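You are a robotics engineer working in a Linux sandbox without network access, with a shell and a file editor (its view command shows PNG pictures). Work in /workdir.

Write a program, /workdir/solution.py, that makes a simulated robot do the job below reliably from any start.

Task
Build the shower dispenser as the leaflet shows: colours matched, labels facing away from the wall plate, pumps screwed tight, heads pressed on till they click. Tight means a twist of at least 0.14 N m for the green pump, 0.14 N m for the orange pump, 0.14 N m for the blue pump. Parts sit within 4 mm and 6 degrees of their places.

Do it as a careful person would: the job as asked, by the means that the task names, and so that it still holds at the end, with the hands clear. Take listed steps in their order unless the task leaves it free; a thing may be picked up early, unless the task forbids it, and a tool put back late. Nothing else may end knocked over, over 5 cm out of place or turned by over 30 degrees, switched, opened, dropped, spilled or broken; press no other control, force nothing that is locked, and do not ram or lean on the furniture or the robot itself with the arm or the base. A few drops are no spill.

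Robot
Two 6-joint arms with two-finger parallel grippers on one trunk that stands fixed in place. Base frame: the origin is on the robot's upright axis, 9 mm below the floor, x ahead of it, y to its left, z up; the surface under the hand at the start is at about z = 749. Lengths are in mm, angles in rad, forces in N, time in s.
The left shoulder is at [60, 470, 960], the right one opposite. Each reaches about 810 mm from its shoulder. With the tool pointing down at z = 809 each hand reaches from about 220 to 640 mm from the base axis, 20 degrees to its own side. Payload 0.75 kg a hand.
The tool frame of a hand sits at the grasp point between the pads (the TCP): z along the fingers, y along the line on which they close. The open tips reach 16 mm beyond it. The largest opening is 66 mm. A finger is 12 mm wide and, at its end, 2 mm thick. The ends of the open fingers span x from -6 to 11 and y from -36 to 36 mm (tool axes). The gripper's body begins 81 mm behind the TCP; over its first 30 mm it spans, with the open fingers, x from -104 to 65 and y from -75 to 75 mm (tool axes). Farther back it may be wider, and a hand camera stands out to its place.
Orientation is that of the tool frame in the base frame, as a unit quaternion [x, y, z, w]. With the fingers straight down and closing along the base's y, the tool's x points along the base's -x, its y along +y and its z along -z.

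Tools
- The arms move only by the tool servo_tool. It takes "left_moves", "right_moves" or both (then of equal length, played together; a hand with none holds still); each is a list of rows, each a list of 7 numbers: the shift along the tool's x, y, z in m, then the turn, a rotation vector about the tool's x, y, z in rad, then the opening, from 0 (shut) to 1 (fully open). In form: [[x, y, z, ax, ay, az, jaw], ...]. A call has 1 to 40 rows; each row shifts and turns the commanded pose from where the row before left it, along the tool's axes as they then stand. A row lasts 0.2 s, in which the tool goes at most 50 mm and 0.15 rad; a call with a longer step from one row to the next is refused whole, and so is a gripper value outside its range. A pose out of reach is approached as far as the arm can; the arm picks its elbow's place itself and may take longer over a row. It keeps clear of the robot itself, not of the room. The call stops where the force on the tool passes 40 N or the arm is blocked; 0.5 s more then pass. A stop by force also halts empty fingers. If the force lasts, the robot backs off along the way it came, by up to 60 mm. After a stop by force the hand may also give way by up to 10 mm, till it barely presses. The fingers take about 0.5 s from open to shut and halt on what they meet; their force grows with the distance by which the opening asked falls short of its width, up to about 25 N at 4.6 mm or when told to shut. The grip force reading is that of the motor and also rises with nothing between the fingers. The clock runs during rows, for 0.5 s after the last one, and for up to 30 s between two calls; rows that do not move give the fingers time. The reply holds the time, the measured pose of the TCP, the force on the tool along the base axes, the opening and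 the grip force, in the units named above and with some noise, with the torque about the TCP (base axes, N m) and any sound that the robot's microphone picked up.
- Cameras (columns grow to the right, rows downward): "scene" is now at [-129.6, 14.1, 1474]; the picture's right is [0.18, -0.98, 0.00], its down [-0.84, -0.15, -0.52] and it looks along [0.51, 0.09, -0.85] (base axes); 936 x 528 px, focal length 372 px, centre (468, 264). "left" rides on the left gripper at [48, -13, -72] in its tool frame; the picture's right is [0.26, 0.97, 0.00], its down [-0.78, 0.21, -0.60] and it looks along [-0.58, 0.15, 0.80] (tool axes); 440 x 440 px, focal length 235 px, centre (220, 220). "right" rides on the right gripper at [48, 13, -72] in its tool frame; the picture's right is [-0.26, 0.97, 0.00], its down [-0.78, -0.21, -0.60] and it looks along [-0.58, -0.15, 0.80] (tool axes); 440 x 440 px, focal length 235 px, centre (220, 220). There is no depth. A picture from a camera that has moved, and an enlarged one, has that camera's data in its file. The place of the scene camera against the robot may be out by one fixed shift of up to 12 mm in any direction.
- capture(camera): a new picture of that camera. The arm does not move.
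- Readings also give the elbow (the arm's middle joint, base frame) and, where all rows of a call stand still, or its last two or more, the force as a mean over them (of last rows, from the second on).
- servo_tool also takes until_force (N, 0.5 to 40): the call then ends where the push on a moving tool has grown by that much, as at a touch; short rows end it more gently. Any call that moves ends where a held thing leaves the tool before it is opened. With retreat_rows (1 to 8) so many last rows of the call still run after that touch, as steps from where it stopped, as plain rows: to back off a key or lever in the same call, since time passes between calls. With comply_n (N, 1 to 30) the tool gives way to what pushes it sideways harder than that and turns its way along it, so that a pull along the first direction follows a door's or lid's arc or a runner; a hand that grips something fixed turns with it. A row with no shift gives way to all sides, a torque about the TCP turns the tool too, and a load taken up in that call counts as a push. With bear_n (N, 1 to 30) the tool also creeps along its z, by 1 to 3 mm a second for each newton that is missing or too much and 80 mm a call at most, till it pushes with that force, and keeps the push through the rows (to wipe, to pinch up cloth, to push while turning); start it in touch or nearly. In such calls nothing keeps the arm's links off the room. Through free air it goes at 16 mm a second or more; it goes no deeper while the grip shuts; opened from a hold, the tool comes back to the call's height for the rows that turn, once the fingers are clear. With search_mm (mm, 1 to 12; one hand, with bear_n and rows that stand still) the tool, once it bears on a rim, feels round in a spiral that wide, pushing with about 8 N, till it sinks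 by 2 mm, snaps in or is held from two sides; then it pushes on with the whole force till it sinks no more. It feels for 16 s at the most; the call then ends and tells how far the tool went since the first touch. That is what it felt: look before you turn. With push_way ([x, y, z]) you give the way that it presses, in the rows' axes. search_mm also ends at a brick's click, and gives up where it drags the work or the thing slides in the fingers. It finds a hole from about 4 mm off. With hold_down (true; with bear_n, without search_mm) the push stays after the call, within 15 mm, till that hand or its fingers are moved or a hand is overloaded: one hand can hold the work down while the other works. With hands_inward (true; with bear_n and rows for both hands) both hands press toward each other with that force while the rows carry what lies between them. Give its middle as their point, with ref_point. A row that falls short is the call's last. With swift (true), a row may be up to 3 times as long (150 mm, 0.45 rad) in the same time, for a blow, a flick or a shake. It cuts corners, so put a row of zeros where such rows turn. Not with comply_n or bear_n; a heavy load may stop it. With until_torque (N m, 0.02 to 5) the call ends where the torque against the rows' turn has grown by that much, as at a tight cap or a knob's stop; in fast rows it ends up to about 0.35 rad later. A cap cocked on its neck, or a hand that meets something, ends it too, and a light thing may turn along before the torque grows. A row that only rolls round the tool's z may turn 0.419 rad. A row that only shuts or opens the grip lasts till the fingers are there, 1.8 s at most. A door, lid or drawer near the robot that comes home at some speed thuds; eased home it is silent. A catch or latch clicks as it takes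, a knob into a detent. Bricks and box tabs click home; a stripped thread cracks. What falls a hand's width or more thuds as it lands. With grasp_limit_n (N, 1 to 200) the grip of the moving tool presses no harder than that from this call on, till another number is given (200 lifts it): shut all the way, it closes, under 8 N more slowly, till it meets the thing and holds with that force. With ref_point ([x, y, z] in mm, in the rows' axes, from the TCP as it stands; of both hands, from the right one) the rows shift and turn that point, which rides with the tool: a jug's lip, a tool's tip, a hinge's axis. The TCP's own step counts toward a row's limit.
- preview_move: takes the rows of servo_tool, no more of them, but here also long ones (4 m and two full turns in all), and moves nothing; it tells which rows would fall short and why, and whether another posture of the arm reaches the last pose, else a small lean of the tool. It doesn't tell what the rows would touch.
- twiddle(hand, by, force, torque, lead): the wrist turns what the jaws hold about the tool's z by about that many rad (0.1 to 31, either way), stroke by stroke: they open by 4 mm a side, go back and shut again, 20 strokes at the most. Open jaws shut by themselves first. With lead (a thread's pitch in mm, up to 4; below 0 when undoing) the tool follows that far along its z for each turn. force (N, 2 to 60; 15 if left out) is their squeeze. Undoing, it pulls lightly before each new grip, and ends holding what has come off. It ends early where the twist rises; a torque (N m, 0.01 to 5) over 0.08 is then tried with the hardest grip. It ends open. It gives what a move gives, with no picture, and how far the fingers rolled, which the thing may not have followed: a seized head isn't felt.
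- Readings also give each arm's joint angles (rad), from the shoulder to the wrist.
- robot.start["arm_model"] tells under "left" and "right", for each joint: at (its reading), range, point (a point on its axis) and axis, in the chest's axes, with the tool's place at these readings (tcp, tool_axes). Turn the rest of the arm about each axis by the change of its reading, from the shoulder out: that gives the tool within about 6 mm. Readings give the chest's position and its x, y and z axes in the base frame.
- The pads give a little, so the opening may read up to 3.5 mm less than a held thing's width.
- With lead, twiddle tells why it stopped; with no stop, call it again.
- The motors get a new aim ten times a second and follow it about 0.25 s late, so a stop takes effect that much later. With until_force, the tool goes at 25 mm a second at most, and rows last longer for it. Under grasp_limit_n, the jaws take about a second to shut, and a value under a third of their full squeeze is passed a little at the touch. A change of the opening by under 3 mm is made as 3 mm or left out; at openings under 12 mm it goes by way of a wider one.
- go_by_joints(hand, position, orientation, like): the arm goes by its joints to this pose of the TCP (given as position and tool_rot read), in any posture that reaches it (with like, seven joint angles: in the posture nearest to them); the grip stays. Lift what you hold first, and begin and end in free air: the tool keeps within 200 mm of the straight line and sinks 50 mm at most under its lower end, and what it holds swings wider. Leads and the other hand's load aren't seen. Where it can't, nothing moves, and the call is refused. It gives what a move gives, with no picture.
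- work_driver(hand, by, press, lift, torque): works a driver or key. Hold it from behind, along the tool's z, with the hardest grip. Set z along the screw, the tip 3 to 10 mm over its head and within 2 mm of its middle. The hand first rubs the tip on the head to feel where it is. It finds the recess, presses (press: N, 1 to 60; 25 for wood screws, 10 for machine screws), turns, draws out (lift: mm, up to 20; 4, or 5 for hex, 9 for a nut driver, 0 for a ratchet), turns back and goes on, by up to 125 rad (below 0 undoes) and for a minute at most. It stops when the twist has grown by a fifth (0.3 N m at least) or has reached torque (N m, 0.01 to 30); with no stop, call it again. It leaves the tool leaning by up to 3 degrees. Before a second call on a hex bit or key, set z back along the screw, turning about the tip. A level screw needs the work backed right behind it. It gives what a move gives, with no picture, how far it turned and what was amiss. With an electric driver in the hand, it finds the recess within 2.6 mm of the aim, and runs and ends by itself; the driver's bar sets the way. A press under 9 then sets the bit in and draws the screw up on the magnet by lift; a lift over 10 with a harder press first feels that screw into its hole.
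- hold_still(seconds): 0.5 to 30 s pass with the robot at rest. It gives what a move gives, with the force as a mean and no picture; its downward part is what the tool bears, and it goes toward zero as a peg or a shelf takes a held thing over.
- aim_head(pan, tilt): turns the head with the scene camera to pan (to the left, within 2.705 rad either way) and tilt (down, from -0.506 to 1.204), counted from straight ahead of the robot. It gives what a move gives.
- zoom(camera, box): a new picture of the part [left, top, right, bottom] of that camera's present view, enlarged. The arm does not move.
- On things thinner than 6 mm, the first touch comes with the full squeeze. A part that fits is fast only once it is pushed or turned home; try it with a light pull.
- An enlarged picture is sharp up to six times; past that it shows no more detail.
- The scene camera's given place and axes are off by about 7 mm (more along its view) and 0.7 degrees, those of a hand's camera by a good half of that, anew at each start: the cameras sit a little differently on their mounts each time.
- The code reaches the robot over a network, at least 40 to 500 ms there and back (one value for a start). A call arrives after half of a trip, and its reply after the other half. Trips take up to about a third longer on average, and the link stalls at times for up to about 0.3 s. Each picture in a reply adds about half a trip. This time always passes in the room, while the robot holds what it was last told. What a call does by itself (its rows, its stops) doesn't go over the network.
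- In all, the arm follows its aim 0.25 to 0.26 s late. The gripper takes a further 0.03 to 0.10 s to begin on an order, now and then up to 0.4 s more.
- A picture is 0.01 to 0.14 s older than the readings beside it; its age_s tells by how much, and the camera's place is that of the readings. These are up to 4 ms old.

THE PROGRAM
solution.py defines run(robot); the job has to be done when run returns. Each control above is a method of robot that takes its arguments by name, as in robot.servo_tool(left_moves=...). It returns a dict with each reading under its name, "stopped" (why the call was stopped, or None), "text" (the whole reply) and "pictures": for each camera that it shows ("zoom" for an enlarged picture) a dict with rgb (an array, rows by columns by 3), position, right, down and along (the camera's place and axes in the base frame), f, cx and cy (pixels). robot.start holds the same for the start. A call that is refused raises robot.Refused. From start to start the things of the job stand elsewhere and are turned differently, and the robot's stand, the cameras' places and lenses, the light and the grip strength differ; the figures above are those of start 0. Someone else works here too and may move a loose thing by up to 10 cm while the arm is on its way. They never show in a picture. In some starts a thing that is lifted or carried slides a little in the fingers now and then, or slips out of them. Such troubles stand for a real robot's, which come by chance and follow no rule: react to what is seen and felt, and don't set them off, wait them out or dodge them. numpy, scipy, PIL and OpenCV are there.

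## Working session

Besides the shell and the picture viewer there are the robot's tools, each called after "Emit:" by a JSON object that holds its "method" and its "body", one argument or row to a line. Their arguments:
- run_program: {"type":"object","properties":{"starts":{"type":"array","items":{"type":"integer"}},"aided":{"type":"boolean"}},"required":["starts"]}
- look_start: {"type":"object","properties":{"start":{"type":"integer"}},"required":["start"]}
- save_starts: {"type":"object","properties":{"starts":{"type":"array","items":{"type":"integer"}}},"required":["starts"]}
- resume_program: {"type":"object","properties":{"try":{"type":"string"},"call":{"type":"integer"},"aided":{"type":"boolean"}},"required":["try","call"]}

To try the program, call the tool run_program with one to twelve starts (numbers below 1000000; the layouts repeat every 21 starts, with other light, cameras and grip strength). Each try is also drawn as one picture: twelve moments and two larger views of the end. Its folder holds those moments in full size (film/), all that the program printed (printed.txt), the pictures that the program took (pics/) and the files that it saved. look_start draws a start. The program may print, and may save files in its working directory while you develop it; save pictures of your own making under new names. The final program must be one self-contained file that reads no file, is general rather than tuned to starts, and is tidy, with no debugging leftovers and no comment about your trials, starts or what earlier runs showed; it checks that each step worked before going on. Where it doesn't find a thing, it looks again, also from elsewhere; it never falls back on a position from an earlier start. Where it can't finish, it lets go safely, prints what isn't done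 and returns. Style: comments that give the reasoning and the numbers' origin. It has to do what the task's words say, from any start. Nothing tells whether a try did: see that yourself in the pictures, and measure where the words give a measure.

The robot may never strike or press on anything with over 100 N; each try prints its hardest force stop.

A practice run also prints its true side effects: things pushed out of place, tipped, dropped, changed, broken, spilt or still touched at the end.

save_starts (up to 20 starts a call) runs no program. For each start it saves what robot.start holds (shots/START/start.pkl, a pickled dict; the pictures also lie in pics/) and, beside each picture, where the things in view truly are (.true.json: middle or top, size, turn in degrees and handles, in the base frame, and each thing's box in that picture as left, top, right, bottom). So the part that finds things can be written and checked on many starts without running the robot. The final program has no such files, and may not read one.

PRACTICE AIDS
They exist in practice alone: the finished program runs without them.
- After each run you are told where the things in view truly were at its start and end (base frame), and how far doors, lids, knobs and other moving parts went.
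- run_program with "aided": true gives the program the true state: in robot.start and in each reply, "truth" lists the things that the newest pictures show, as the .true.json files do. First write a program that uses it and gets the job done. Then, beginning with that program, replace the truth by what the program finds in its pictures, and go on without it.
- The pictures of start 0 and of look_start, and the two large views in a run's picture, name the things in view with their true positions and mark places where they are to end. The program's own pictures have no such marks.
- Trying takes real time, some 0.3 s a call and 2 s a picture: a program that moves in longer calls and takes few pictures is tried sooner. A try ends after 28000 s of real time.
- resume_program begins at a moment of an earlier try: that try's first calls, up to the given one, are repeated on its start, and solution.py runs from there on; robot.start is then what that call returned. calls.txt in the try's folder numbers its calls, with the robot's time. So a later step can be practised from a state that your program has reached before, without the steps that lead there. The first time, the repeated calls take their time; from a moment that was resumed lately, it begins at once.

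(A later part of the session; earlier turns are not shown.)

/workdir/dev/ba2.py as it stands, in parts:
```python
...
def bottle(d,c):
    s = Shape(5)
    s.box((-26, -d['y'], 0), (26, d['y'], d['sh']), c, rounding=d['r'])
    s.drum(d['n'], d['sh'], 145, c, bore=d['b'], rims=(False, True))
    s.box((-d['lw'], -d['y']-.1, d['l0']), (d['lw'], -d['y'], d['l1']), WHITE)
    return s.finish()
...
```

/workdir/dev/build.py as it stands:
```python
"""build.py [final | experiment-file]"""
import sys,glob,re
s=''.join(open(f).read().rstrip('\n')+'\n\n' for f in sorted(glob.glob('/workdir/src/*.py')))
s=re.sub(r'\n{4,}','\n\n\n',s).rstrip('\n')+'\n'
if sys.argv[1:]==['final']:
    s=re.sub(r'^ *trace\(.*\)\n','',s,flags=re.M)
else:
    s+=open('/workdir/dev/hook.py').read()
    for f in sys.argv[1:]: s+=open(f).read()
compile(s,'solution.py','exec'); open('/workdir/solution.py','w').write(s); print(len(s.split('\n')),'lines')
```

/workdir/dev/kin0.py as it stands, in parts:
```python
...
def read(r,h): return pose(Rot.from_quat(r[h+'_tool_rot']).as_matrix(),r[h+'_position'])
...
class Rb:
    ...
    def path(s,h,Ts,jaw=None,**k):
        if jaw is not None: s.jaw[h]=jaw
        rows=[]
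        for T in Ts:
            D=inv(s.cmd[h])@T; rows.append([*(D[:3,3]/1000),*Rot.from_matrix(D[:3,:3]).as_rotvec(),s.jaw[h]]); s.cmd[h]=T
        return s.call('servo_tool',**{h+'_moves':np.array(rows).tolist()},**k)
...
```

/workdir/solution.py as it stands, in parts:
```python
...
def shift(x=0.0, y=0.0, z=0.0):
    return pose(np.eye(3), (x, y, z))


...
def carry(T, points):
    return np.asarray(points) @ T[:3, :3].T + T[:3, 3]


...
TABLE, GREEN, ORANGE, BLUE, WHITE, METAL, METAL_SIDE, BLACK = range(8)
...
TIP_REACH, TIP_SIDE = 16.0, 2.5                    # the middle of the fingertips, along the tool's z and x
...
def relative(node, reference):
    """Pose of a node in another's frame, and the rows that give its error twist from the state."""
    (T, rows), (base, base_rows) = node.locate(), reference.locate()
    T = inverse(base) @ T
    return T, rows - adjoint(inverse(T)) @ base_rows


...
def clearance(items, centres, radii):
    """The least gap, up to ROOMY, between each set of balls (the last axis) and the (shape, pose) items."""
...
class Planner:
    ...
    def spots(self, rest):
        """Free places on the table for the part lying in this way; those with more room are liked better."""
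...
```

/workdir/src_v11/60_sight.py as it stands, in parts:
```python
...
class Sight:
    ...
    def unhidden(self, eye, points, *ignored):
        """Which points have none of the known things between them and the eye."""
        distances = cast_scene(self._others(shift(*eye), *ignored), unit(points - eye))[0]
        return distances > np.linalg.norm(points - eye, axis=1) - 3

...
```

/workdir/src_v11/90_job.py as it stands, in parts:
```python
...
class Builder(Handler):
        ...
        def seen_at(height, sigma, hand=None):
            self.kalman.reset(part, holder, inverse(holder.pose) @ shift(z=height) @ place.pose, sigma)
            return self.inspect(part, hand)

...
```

Emit:
{"method": "run_program", "body": {
  "starts": [200,201,202,203,204,205,206,207,208,210]
}}

```text
start 200: the program ran to its end; ended at 1652 s after 816 calls; force stops 0; side effects: none; picture: runs/089_start200/film.png
truly, at the start (base frame, mm): dispenser bracket middle [462.0, 2.0, 774.0], turned 166.0 degrees; shampoo bottle middle [575.0, 156.0, 811.0], turned 62.0 degrees; green collar middle [450.0, 404.0, 743.0], turned -26.0 degrees; conditioner bottle middle [620.0, 275.0, 811.0], turned -9.0 degrees; orange collar middle [450.0, 280.0, 743.0], turned -116.0 degrees; body wash bottle middle [397.0, 189.0, 811.0], turned -67.0 degrees; blue collar middle [342.0, 282.0, 743.0], turned -44.0 degrees; neck plate middle [276.0, 30.0, 747.0], turned -96.0 degrees; green pump middle [553.0, -484.0, 751.0], turned -141.0 degrees; green pump head middle [418.0, -479.0, 748.0], turned 164.0 degrees; orange pump middle [391.0, -222.0, 751.0], turned 139.0 degrees; orange pump head middle [444.0, -230.0, 748.0], turned -86.0 degrees; blue pump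 middle [358.0, -229.0, 751.0], turned 118.0 degrees; blue pump head middle [566.0, -134.0, 748.0], turned 18.0 degrees
truly, at the end (base frame, mm): dispenser bracket middle [371.0, 123.0, 774.0], turned 59.0 degrees; shampoo bottle middle [334.0, 58.0, 815.0], turned 60.0 degrees; green collar middle [335.0, 58.0, 866.0], turned 49.0 degrees; conditioner bottle middle [372.0, 123.0, 815.0], turned 59.0 degrees; orange collar middle [373.0, 123.0, 866.0], turned -116.0 degrees; body wash bottle middle [411.0, 187.0, 815.0], turned 58.0 degrees; blue collar middle [411.0, 186.0, 866.0], turned -78.0 degrees; neck plate middle [373.0, 123.0, 854.0], turned -121.0 degrees; green pump middle [334.0, 58.0, 836.0], turned -53.0 degrees; green pump head middle [344.0, 52.0, 912.0], turned 60.0 degrees; orange pump middle [372.0, 123.0, 836.0], turned -22.0 degrees; orange pump head middle [382.0, 117.0, 912.0], turned 60.0 degrees; blue pump middle [411.0, 187.0, 836.0], turned 58.0 degrees; blue pump head middle [421.0, 181.0, 912.0], turned 59.0 degrees
The dispenser is built.

start 201: the program ran to its end; ended at 1804 s after 900 calls; force stops 0; side effects: none; picture: runs/089_start201/film.png
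truly, at the start (base frame, mm): dispenser bracket middle [394.0, -108.0, 766.0], turned 67.0 degrees; shampoo bottle middle [391.0, 265.0, 803.0], turned -160.0 degrees; green collar middle [272.0, -9.0, 735.0], turned -71.0 degrees; conditioner bottle middle [517.0, 200.0, 803.0], turned 155.0 degrees; orange collar middle [601.0, 355.0, 735.0], turned -54.0 degrees; body wash bottle middle [431.0, 358.0, 803.0], turned 133.0 degrees; blue collar middle [632.0, 267.0, 735.0], turned 5.0 degrees; neck plate middle [555.0, -110.0, 739.0], turned 82.0 degrees; green pump middle [516.0, -198.0, 749.0], turned 169.0 degrees; green pump head middle [574.0, -412.0, 740.0], turned 117.0 degrees; orange pump middle [316.0, -469.0, 742.0], turned 144.0 degrees; orange pump head middle [284.0, -128.0, 740.0], turned -87.0 degrees; blue pump middle [271.0, -178.0, 742.0], turned -179.0 degrees; blue pump head middle [264.0, -217.0, 739.0], turned 139.0 degrees
truly, at the end (base frame, mm): dispenser bracket middle [413.0, 115.0, 766.0], turned 42.0 degrees; shampoo bottle middle [359.0, 64.0, 807.0], turned 41.0 degrees; green collar middle [359.0, 65.0, 858.0], turned -137.0 degrees; conditioner bottle middle [415.0, 114.0, 807.0], turned 41.0 degrees; orange collar middle [415.0, 113.0, 858.0], turned -145.0 degrees; body wash bottle middle [471.0, 163.0, 807.0], turned 42.0 degrees; blue collar middle [471.0, 162.0, 858.0], turned 6.0 degrees; neck plate middle [416.0, 114.0, 846.0], turned 42.0 degrees; green pump middle [359.0, 64.0, 828.0], turned 28.0 degrees; green pump head middle [366.0, 55.0, 903.0], turned 40.0 degrees; orange pump middle [415.0, 114.0, 828.0], turned 82.0 degrees; orange pump head middle [422.0, 105.0, 903.0], turned 41.0 degrees; blue pump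 middle [471.0, 163.0, 828.0], turned 87.0 degrees; blue pump head middle [478.0, 155.0, 903.0], turned 42.0 degrees
Trying to stand the bracket within reach: the green pump has moved
The dispenser is built.

start 202: the program ran to its end; ended at 1467 s after 839 calls; force stops 0; side effects: none; picture: runs/089_start202/film.png
truly, at the start (base frame, mm): dispenser bracket middle [552.0, -339.0, 773.0], turned -96.0 degrees; shampoo bottle middle [597.0, -40.0, 810.0], turned 37.0 degrees; green collar middle [481.0, -92.0, 742.0], turned -70.0 degrees; conditioner bottle middle [371.0, 232.0, 810.0], turned 115.0 degrees; orange collar middle [614.0, 55.0, 742.0], turned -22.0 degrees; body wash bottle middle [699.0, 185.0, 810.0], turned -17.0 degrees; blue collar middle [522.0, 362.0, 742.0], turned 71.0 degrees; neck plate middle [388.0, -39.0, 746.0], turned -95.0 degrees; green pump middle [303.0, -410.0, 749.0], turned -66.0 degrees; green pump head middle [265.0, -400.0, 747.0], turned -152.0 degrees; orange pump middle [383.0, -256.0, 750.0], turned -68.0 degrees; orange pump head middle [651.0, -455.0, 747.0], turned -126.0 degrees; blue pump middle [280.0, -309.0, 749.0], turned 19.0 degrees; blue pump head middle [278.0, -246.0, 747.0], turned 157.0 degrees; dispenser leaflet middle [803.0, -125.0, 871.0], turned -94.0 degrees
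truly, at the end (base frame, mm): dispenser bracket middle [353.0, -123.0, 773.0], turned -74.0 degrees; shampoo bottle middle [330.0, -52.0, 814.0], turned -75.0 degrees; green collar middle [330.0, -51.0, 865.0], turned -98.0 degrees; conditioner bottle middle [351.0, -124.0, 814.0], turned -74.0 degrees; orange collar middle [351.0, -124.0, 865.0], turned -53.0 degrees; body wash bottle middle [372.0, -195.0, 814.0], turned -75.0 degrees; blue collar middle [373.0, -195.0, 865.0], turned -51.0 degrees; neck plate middle [351.0, -123.0, 853.0], turned -74.0 degrees; green pump middle [330.0, -52.0, 835.0], turned -98.0 degrees; green pump head middle [319.0, -55.0, 911.0], turned -74.0 degrees; orange pump middle [351.0, -124.0, 835.0], turned -73.0 degrees; orange pump head middle [340.0, -128.0, 910.0], turned -73.0 degrees; blue pump middle [372.0, -195.0, 835.0], turned 143.0 degrees; blue pump head middle [361.0, -198.0, 910.0], turned -73.0 degrees
Trying to stand the bracket within reach: the bracket has left the fingers
The dispenser is built.

start 203: the program ran to its end; ended at 1543 s after 836 calls; force stops 0; side effects: none; picture: runs/089_start203/film.png
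truly, at the start (base frame, mm): dispenser bracket middle [549.0, -133.0, 774.0], turned -80.0 degrees; shampoo bottle middle [712.0, 101.0, 811.0], turned -23.0 degrees; green collar middle [534.0, 96.0, 743.0], turned -74.0 degrees; conditioner bottle middle [599.0, 262.0, 811.0], turned -12.0 degrees; orange collar middle [421.0, 27.0, 743.0], turned -21.0 degrees; body wash bottle middle [632.0, -78.0, 811.0], turned -135.0 degrees; blue collar middle [306.0, 160.0, 743.0], turned -61.0 degrees; neck plate middle [396.0, -140.0, 747.0], turned -78.0 degrees; green pump middle [672.0, -182.0, 751.0], turned -83.0 degrees; green pump head middle [588.0, -318.0, 748.0], turned -153.0 degrees; orange pump middle [382.0, -196.0, 772.0], turned -144.0 degrees; orange pump head middle [479.0, -391.0, 748.0], turned 14.0 degrees; blue pump middle [479.0, -189.0, 762.0], turned 15.0 degrees; blue pump head middle [436.0, -293.0, 748.0], turned 49.0 degrees
truly, at the end (base frame, mm): dispenser bracket middle [395.0, -165.0, 774.0], turned 103.0 degrees; shampoo bottle middle [414.0, -237.0, 815.0], turned 103.0 degrees; green collar middle [414.0, -237.0, 866.0], turned 111.0 degrees; conditioner bottle middle [396.0, -164.0, 815.0], turned 103.0 degrees; orange collar middle [396.0, -163.0, 866.0], turned -142.0 degrees; body wash bottle middle [380.0, -90.0, 815.0], turned 103.0 degrees; blue collar middle [379.0, -91.0, 866.0], turned 139.0 degrees; neck plate middle [396.0, -164.0, 854.0], turned -77.0 degrees; green pump middle [414.0, -237.0, 836.0], turned -117.0 degrees; green pump head middle [425.0, -235.0, 911.0], turned 104.0 degrees; orange pump middle [396.0, -164.0, 836.0], turned 134.0 degrees; orange pump head middle [407.0, -161.0, 912.0], turned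 104.0 degrees; blue pump middle [380.0, -90.0, 836.0], turned 154.0 degrees; blue pump head middle [391.0, -88.0, 911.0], turned 103.0 degrees
Trying to stand the bracket within reach: no grasp takes the bracket to its place
The dispenser is built.

start 204: the program ran to its end; ended at 1515 s after 878 calls; force stops 0; side effects: none; picture: runs/089_start204/film.png
truly, at the start (base frame, mm): dispenser bracket middle [434.0, 12.0, 765.0], turned 85.0 degrees; shampoo bottle middle [328.0, 141.0, 803.0], turned -12.0 degrees; green collar middle [537.0, 124.0, 735.0], turned 76.0 degrees; conditioner bottle middle [468.0, 239.0, 803.0], turned -49.0 degrees; orange collar middle [548.0, -6.0, 735.0], turned 45.0 degrees; body wash bottle middle [364.0, 323.0, 803.0], turned 135.0 degrees; blue collar middle [552.0, 232.0, 735.0], turned -140.0 degrees; neck plate middle [294.0, -30.0, 738.0], turned 66.0 degrees; green pump middle [333.0, -545.0, 742.0], turned 171.0 degrees; green pump head middle [412.0, -282.0, 739.0], turned 14.0 degrees; orange pump middle [409.0, -506.0, 742.0], turned -128.0 degrees; orange pump head middle [598.0, -509.0, 739.0], turned 100.0 degrees; blue pump middle [411.0, -318.0, 742.0], turned -148.0 degrees; blue pump head middle [647.0, -390.0, 739.0], turned 13.0 degrees; dispenser leaflet middle [741.0, -96.0, 863.0], turned -101.0 degrees
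truly, at the end (base frame, mm): dispenser bracket middle [332.0, 115.0, 765.0], turned -90.0 degrees; shampoo bottle middle [330.0, 190.0, 807.0], turned -90.0 degrees; green collar middle [331.0, 190.0, 858.0], turned -7.0 degrees; conditioner bottle middle [330.0, 114.0, 807.0], turned -90.0 degrees; orange collar middle [330.0, 114.0, 858.0], turned -47.0 degrees; body wash bottle middle [331.0, 40.0, 807.0], turned -91.0 degrees; blue collar middle [331.0, 40.0, 858.0], turned 54.0 degrees; neck plate middle [330.0, 115.0, 845.0], turned 90.0 degrees; green pump middle [330.0, 190.0, 828.0], turned -159.0 degrees; green pump head middle [318.0, 190.0, 904.0], turned -89.0 degrees; orange pump middle [330.0, 114.0, 827.0], turned -130.0 degrees; orange pump head middle [318.0, 113.0, 904.0], turned -88.0 degrees; blue pump middle [331.0, 40.0, 828.0], turned -49.0 degrees; blue pump head middle [319.0, 40.0, 903.0], turned -90.0 degrees
The dispenser is built.

start 205: the program ran to its end; ended at 1491 s after 905 calls; force stops 0; side effects: none; picture: runs/089_start205/film.png
truly, at the start (base frame, mm): dispenser bracket middle [576.0, -27.0, 781.0], turned -91.0 degrees; shampoo bottle middle [625.0, 304.0, 818.0], turned 147.0 degrees; green collar middle [312.0, 368.0, 750.0], turned -86.0 degrees; conditioner bottle middle [432.0, 460.0, 818.0], turned 134.0 degrees; orange collar middle [555.0, 367.0, 750.0], turned 93.0 degrees; body wash bottle middle [315.0, 505.0, 818.0], turned 156.0 degrees; blue collar middle [312.0, 286.0, 750.0], turned -70.0 degrees; neck plate middle [457.0, 182.0, 754.0], turned -28.0 degrees; green pump middle [675.0, -310.0, 758.0], turned 44.0 degrees; green pump head middle [599.0, -397.0, 755.0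], turned -104.0 degrees; orange pump middle [360.0, -90.0, 758.0], turned 129.0 degrees; orange pump head middle [491.0, -91.0, 755.0], turned 0.0 degrees; blue pump middle [681.0, -378.0, 757.0], turned -53.0 degrees; blue pump head middle [412.0, -72.0, 755.0], turned 179.0 degrees
truly, at the end (base frame, mm): dispenser bracket middle [488.0, -297.0, 781.0], turned -105.0 degrees; shampoo bottle middle [506.0, -223.0, 822.0], turned -105.0 degrees; green collar middle [506.0, -224.0, 873.0], turned -40.0 degrees; conditioner bottle middle [487.0, -297.0, 822.0], turned -106.0 degrees; orange collar middle [486.0, -297.0, 873.0], turned 153.0 degrees; body wash bottle middle [467.0, -369.0, 822.0], turned -106.0 degrees; blue collar middle [466.0, -369.0, 873.0], turned -111.0 degrees; neck plate middle [486.0, -296.0, 861.0], turned -106.0 degrees; green pump middle [506.0, -223.0, 843.0], turned 143.0 degrees; green pump head middle [495.0, -221.0, 918.0], turned -103.0 degrees; orange pump middle [487.0, -297.0, 843.0], turned 175.0 degrees; orange pump head middle [475.0, -294.0, 918.0], turned -104.0 degrees; blue pump middle [467.0, -369.0, 843.0], turned -163.0 degrees; blue pump head middle [455.0, -366.0, 918.0], turned -104.0 degrees
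The dispenser is built.

start 206: the program ran to its end; ended at 1354 s after 787 calls; force stops 0; side effects: none; picture: runs/089_start206/film.png
truly, at the start (base frame, mm): dispenser bracket middle [523.0, -156.0, 775.0], turned -103.0 degrees; shampoo bottle middle [551.0, 264.0, 812.0], turned 175.0 degrees; green collar middle [419.0, 224.0, 744.0], turned 150.0 degrees; conditioner bottle middle [657.0, 280.0, 812.0], turned 162.0 degrees; orange collar middle [429.0, 136.0, 744.0], turned -19.0 degrees; body wash bottle middle [725.0, 108.0, 812.0], turned 159.0 degrees; blue collar middle [544.0, 153.0, 744.0], turned 87.0 degrees; neck plate middle [437.0, -70.0, 748.0], turned 92.0 degrees; green pump middle [298.0, -358.0, 751.0], turned 174.0 degrees; green pump head middle [569.0, -268.0, 749.0], turned 86.0 degrees; orange pump middle [619.0, -84.0, 752.0], turned 59.0 degrees; orange pump head middle [309.0, -530.0, 749.0], turned 44.0 degrees; blue pump middle [305.0, -216.0, 751.0], turned 172.0 degrees; blue pump head middle [621.0, -299.0, 749.0], turned -3.0 degrees
truly, at the end (base frame, mm): dispenser bracket middle [415.0, -137.0, 775.0], turned -60.0 degrees; shampoo bottle middle [376.0, -72.0, 816.0], turned -61.0 degrees; green collar middle [376.0, -72.0, 867.0], turned -91.0 degrees; conditioner bottle middle [413.0, -137.0, 816.0], turned -61.0 degrees; orange collar middle [413.0, -137.0, 867.0], turned 50.0 degrees; body wash bottle middle [450.0, -202.0, 816.0], turned -61.0 degrees; blue collar middle [450.0, -202.0, 867.0], turned 160.0 degrees; neck plate middle [413.0, -137.0, 855.0], turned 120.0 degrees; green pump middle [376.0, -72.0, 837.0], turned 134.0 degrees; green pump head middle [366.0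, -78.0, 912.0], turned -59.0 degrees; orange pump middle [413.0, -137.0, 837.0], turned -85.0 degrees; orange pump head middle [403.0, -142.0, 912.0], turned -60.0 degrees; blue pump middle [450.0, -202.0, 837.0], turned -132.0 degrees; blue pump head middle [440.0, -208.0, 912.0], turned -60.0 degrees
The dispenser is built.

start 207: the program ran to its end; ended at 1412 s after 818 calls; force stops 0; side effects: none; picture: runs/089_start207/film.png
truly, at the start (base frame, mm): dispenser bracket middle [423.0, -58.0, 768.0], turned -107.0 degrees; shampoo bottle middle [329.0, 83.0, 806.0], turned -73.0 degrees; green collar middle [595.0, -18.0, 738.0], turned -96.0 degrees; conditioner bottle middle [628.0, 296.0, 806.0], turned 107.0 degrees; orange collar middle [591.0, 62.0, 738.0], turned 20.0 degrees; body wash bottle middle [433.0, 145.0, 806.0], turned 163.0 degrees; blue collar middle [526.0, 143.0, 738.0], turned -122.0 degrees; neck plate middle [307.0, -107.0, 741.0], turned -96.0 degrees; green pump middle [458.0, -574.0, 745.0], turned 141.0 degrees; green pump head middle [354.0, -275.0, 742.0], turned 78.0 degrees; orange pump middle [475.0, -119.0, 745.0], turned -131.0 degrees; orange pump head middle [287.0, -273.0, 742.0], turned 95.0 degrees; blue pump middle [499.0, -200.0, 745.0], turned 17.0 degrees; blue pump head middle [481.0, -387.0, 742.0], turned -112.0 degrees; dispenser leaflet middle [745.0, -177.0, 866.0], turned -104.0 degrees
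truly, at the end (base frame, mm): dispenser bracket middle [439.0, 308.0, 768.0], turned 151.0 degrees; shampoo bottle middle [505.0, 273.0, 810.0], turned 150.0 degrees; green collar middle [505.0, 273.0, 861.0], turned -3.0 degrees; conditioner bottle middle [439.0, 309.0, 810.0], turned 151.0 degrees; orange collar middle [439.0, 310.0, 861.0], turned -85.0 degrees; body wash bottle middle [374.0, 347.0, 810.0], turned 149.0 degrees; blue collar middle [373.0, 347.0, 861.0], turned 46.0 degrees; neck plate middle [439.0, 311.0, 848.0], turned 151.0 degrees; green pump middle [505.0, 273.0, 830.0], turned 113.0 degrees; green pump head middle [510.0, 283.0, 906.0], turned 152.0 degrees; orange pump middle [439.0, 309.0, 830.0], turned 92.0 degrees; orange pump head middle [445.0, 319.0, 906.0], turned 151.0 degrees; blue pump middle [374.0, 347.0, 830.0], turned 41.0 degrees; blue pump head middle [380.0, 357.0, 906.0], turned 150.0 degrees
Trying to put the neck plate on: the left arm was stopped: stopped in row 5 (left hand): the held thing left the tool; the commanded pose is now the measured one
The dispenser is built.

start 208: the program ran to its end; ended at 1533 s after 857 calls; force stops 0; side effects: none; picture: runs/089_start208/film.png
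truly, at the start (base frame, mm): dispenser bracket middle [432.0, -99.0, 784.0], turned 69.0 degrees; shampoo bottle middle [647.0, -60.0, 822.0], turned -80.0 degrees; green collar middle [617.0, 122.0, 754.0], turned 127.0 degrees; conditioner bottle middle [525.0, 181.0, 822.0], turned 13.0 degrees; orange collar middle [516.0, 101.0, 754.0], turned 140.0 degrees; body wash bottle middle [610.0, -183.0, 822.0], turned 162.0 degrees; blue collar middle [461.0, 446.0, 754.0], turned -161.0 degrees; neck plate middle [336.0, 113.0, 757.0], turned 75.0 degrees; green pump middle [278.0, -92.0, 761.0], turned 74.0 degrees; green pump head middle [607.0, -290.0, 758.0], turned -41.0 degrees; orange pump middle [280.0, -200.0, 761.0], turned -121.0 degrees; orange pump head middle [261.0, -370.0, 758.0], turned 17.0 degrees; blue pump middle [379.0, -308.0, 761.0], turned -127.0 degrees; blue pump head middle [507.0, -344.0, 758.0], turned -44.0 degrees
truly, at the end (base frame, mm): dispenser bracket middle [362.0, 124.0, 784.0], turned 75.0 degrees; shampoo bottle middle [346.0, 50.0, 826.0], turned 75.0 degrees; green collar middle [346.0, 51.0, 877.0], turned 53.0 degrees; conditioner bottle middle [364.0, 124.0, 826.0], turned 75.0 degrees; orange collar middle [365.0, 123.0, 877.0], turned 146.0 degrees; body wash bottle middle [384.0, 196.0, 826.0], turned 74.0 degrees; blue collar middle [383.0, 195.0, 877.0], turned -175.0 degrees; neck plate middle [365.0, 123.0, 864.0], turned 75.0 degrees; green pump middle [346.0, 50.0, 846.0], turned -35.0 degrees; green pump head middle [357.0, 47.0, 923.0], turned 74.0 degrees; orange pump middle [364.0, 124.0, 846.0], turned 67.0 degrees; orange pump head middle [375.0, 121.0, 922.0], turned 74.0 degrees; blue pump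 middle [384.0, 196.0, 846.0], turned 55.0 degrees; blue pump head middle [395.0, 193.0, 922.0], turned 75.0 degrees
Trying to put the blue collar on: the blue collar has moved
The dispenser is built.

start 210: the program ran to its end; ended at 1404 s after 778 calls; force stops 0; side effects: none; picture: runs/089_start210/film.png
truly, at the start (base frame, mm): dispenser bracket middle [467.0, 45.0, 785.0], turned -80.0 degrees; shampoo bottle middle [637.0, 193.0, 822.0], turned 9.0 degrees; green collar middle [504.0, 285.0, 754.0], turned -119.0 degrees; conditioner bottle middle [523.0, 372.0, 822.0], turned 148.0 degrees; orange collar middle [550.0, 521.0, 754.0], turned 156.0 degrees; body wash bottle middle [620.0, 100.0, 822.0], turned -71.0 degrees; blue collar middle [622.0, 287.0, 754.0], turned -38.0 degrees; neck plate middle [323.0, 163.0, 758.0], turned -93.0 degrees; green pump middle [266.0, -256.0, 761.0], turned -169.0 degrees; green pump head middle [370.0, -319.0, 759.0], turned -121.0 degrees; orange pump middle [364.0, -23.0, 762.0], turned -8.0 degrees; orange pump head middle [326.0, -242.0, 759.0], turned 128.0 degrees; blue pump middle [478.0, -169.0, 761.0], turned 177.0 degrees; blue pump head middle [306.0, -92.0, 759.0], turned 150.0 degrees
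truly, at the end (base frame, mm): dispenser bracket middle [368.0, 174.0, 785.0], turned 102.0 degrees; shampoo bottle middle [386.0, 101.0, 826.0], turned 101.0 degrees; green collar middle [386.0, 101.0, 877.0], turned -9.0 degrees; conditioner bottle middle [370.0, 175.0, 826.0], turned 101.0 degrees; orange collar middle [371.0, 174.0, 877.0], turned -8.0 degrees; body wash bottle middle [355.0, 248.0, 826.0], turned 100.0 degrees; blue collar middle [354.0, 248.0, 877.0], turned 30.0 degrees; neck plate middle [370.0, 174.0, 865.0], turned -78.0 degrees; green pump middle [386.0, 101.0, 847.0], turned 151.0 degrees; green pump head middle [397.0, 103.0, 922.0], turned 102.0 degrees; orange pump middle [370.0, 175.0, 847.0], turned 32.0 degrees; orange pump head middle [382.0, 177.0, 922.0], turned 101.0 degrees; blue pump middle [355.0, 248.0, 847.0], turned 38.0 degrees; blue pump head middle [366.0, 251.0, 922.0], turned 102.0 degrees
The dispenser is built.
```

```bash
cd /workdir && rm -rf runs/088*/{bal,log.pkl} runs/089*/{pics,film,bal,log.pkl} && python3 dev/build.py final && python3 -m py_compile solution.py && (python3 -m pyflakes solution.py 2>&1 | head); grep -n -i "trace\|pickle\|open(\|debug\|trial\|\bruns\?\b\|start [0-9]\|earlier\|truth\|imwrite\|TODO\|practice" solution.py | cut -c1-170; awk 'length>125' solution.py | wc -l; sed -n 1,22p solution.py; python3 - <<'E'
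import ast,re,collections
s=open('/workdir/solution.py').read(); t=ast.parse(s)
names=[n.name for n in ast.walk(t) if isinstance(n,(ast.FunctionDef,ast.ClassDef))]
names+=[x.id for n in t.body if isinstance(n,ast.Assign) for g in n.targets for x in ast.walk(g) if isinstance(x,ast.Name)]
names+=[x.attr for x in ast.walk(t) if isinstance(x,ast.Attribute) and isinstance(x.ctx,ast.Store)]
print('unused:',[n for n in set(names) if len(re.findall(r'\b'+n+r'\b',s))<2])
for f in ast.walk(t):
    if isinstance(f,ast.FunctionDef):
        st={x.id for x in ast.walk(f) if isinstance(x,ast.Name) and isinstance(x.ctx,ast.Store)}|{a.arg for a in f.args.args}
        ld={x.id for x in ast.walk(f) if isinstance(x,ast.Name) and isinstance(x.ctx,ast.Load)}
        if u:=st-ld-{'_','self'}: print(f.name,u)
E
```

```text
2746 lines
python3.13: No module named pyflakes
1235:                doubt += np.outer(sight, sight) * (camera_doubt[:3, :3].trace() + sigma[2] ** 2)
1366:        """Runs through these joint angles, a row each. Returns why the robot stopped, if it did."""
2737:def run(robot):
5
"""Builds the shower dispenser in the leaflet's order: bottles, neck plate, collars, pumps, heads.

The parts are located by fitting the outlines of simple solid models to the pictures. One Kalman
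filter holds the poses of all parts together with the errors of the arms and cameras, so every
picture also calibrates the robot. A regrasp planner picks the arm and the grasp for each part, and
every step is checked by sight before the next one begins.

Lengths are in mm, angles in rad, forces in N. A pose is a 4 x 4 matrix; a twist is a small change
of pose, as three shifts followed by a rotation vector.
"""
import collections
import contextlib
import functools
import itertools
import operator
import re

import cv2
import numpy as np
from scipy.spatial.transform import Rotation


unused: ['run', '__len__']
find {'table'}
```

```bash
cd /workdir && grep -n "    def find(" -A34 src/60_sight.py | cut -c1-150; awk 'length>125 {print FILENAME": "FNR": "$0}' src/*.py | grep -v "trace("
```

```text
278:    def find(self, camera, picture, part, rests):
279-        """Searches the whole picture for a part that lies in one of these ways, and enters it in the map."""
280-        view, others, tried, best = inverse(camera.pose), self._others(camera.pose, part), [], None
281-        table, table_rows = relative(self.table, camera)
282-        for _, patch, rest, T in self._guesses(camera, picture, part, rests):
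283-            same_patch = [old for old_patch, old in tried if old_patch == patch]
284-            if len(same_patch) >= 4 or any(np.linalg.norm(to_twist(inverse(T) @ old)[3:]) < 0.4 for old in same_patch):
285-                continue
286-            tried.append((patch, T))
287-            camera_doubt = self.kalman.doubt(adjoint(inverse(T) @ self.table.pose) @ table_rows)
288-            for sigma in {"pump": [PROPPED], "rack": [FLAT]}.get(part.kind, [FLAT, PROPPED]):
289-                doubt = spread(T, np.minimum(sigma, [3, 3, 3, 0.15, 0.15, 4 / part.shape.reach]))
290-                # Along the line of sight only the part's size tells where it is.
291-                sight = np.r_[unit(inverse(view @ T)[:3, 3]), 0, 0, 0]
292-                doubt += np.outer(sight, sight) * (camera_doubt[:3, :3].trace() + sigma[2] ** 2)
293-                doubt[3:, 3:] += camera_doubt[3:, 3:]
294-                fit = Fit(picture, part.shape, view @ T, part.without_spin(doubt), others)
295-                merit = fit.quality * fit.seen / (fit.seen + 15) - (0.1 if sigma is PROPPED else 0)
296-                if fit.quality > GOOD_FIT and fit.seen > 50 and (best is None or merit > best[0]):
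297-                    best = merit, fit, rest, sigma
298-                trace("find", camera, picture, part, fit)
299-                if not 0.2 < fit.quality < 0.75:
300-                    break
301-            if len(tried) >= 7:
302-                break
303-        if best is None:
304-            return False
305-        _, fit, rest, sigma = best
306-        part.known = True
307-        self.kalman.reset(part, None, camera.pose @ fit.pose, [50, 50, 50, 0.5, 0.5, 0.5])
308-        trust = 0.02 if part.kind == "rack" else 0.5  # the rack's model is only good enough to keep clear of it
309-        self.kalman.update(relative(part, camera)[1], trust * fit.info, trust * (fit.pull - fit.info @ fit.twist))
310-        self.lay(part, rest, sigma)
311-        trace("found", camera, picture, part, fit)
312-        return True
src/55_parts.py: 49:         return self.holder.pose @ shift(TIP_SIDE, 0, 10) if self.in_hand else shift(*carry(self.pose, self.anchor * (0, 0, 1)))
src/80_handler.py: 81:             if min(clearance([other.item], centres, radii - 1), clearance(lifted, skin, -0.5), clearance(dragged, skin, 8)) <= 0:
src/90_job.py: 140:         putting = np.array([[reach_costs(arm, bracket, table @ poses @ tool, LIFT) for tool in planner.tools] for arm in self.arms])
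src/90_job.py: 302:         if (seen_at(0, [1.5, 1.5, 2, 0.03, 0.03, 0.08], arm) or seen_at(min(place.travel, 30) / 2, [4, 4, 10, 0.15, 0.15, 0.2])
src/90_job.py: 351:             fitting = ((shown == bottle.material) == (spots[:, 1] > 0))[(shown != BLACK) & self.sight.unhidden(eyes[-1], points)]
```

```bash
cd /workdir && python3 - <<'E'
import sys; sys.path.insert(0,'dev'); from sub import sub
sub('src/60_sight.py','''        table, table_rows = relative(self.table, camera)
        for _, patch''','''        table_rows = relative(self.table, camera)[1]
        for _, patch''')
sub('src/55_parts.py','''        return self.holder.pose @ shift(TIP_SIDE, 0, 10) if self.in_hand else shift(*carry(self.pose, self.anchor * (0, 0, 1)))
''','''        if self.in_hand:
            return self.holder.pose @ shift(TIP_SIDE, 0, 10)
        return shift(*carry(self.pose, self.anchor * (0, 0, 1)))
''')
sub('src/80_handler.py','''clearance(lifted, skin, -0.5), clearance(dragged, skin, 8)) <= 0:''','''clearance(lifted, skin, -0.5),
                   clearance(dragged, skin, 8)) <= 0:''')
sub('src/90_job.py','''for tool in planner.tools] for arm in self.arms])''','''for tool in planner.tools]
                            for arm in self.arms])''')
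sub('src/90_job.py','''0.08], arm) or seen_at(min(''','''0.08], arm)
                or seen_at(min(''')
sub('src/90_job.py','''            fitting = ((shown == bottle.material) == (spots[:, 1] > 0))[(shown != BLACK) & self.sight.unhidden(eyes[-1], points)]
''','''            visible = (shown != BLACK) & self.sight.unhidden(eyes[-1], points)
            fitting = ((shown == bottle.material) == (spots[:, 1] > 0))[visible]
''')
E
python3 dev/build.py final && python3 -c "import solution" && awk 'length>125' solution.py | wc -l && rm -rf src_v12 && cp -r src src_v12 && cp solution.py dev/final_v12.py && md5sum solution.py
```

```text
2752 lines
0
e9c8f0001c431c6ad19f320570e8e782  solution.py
```

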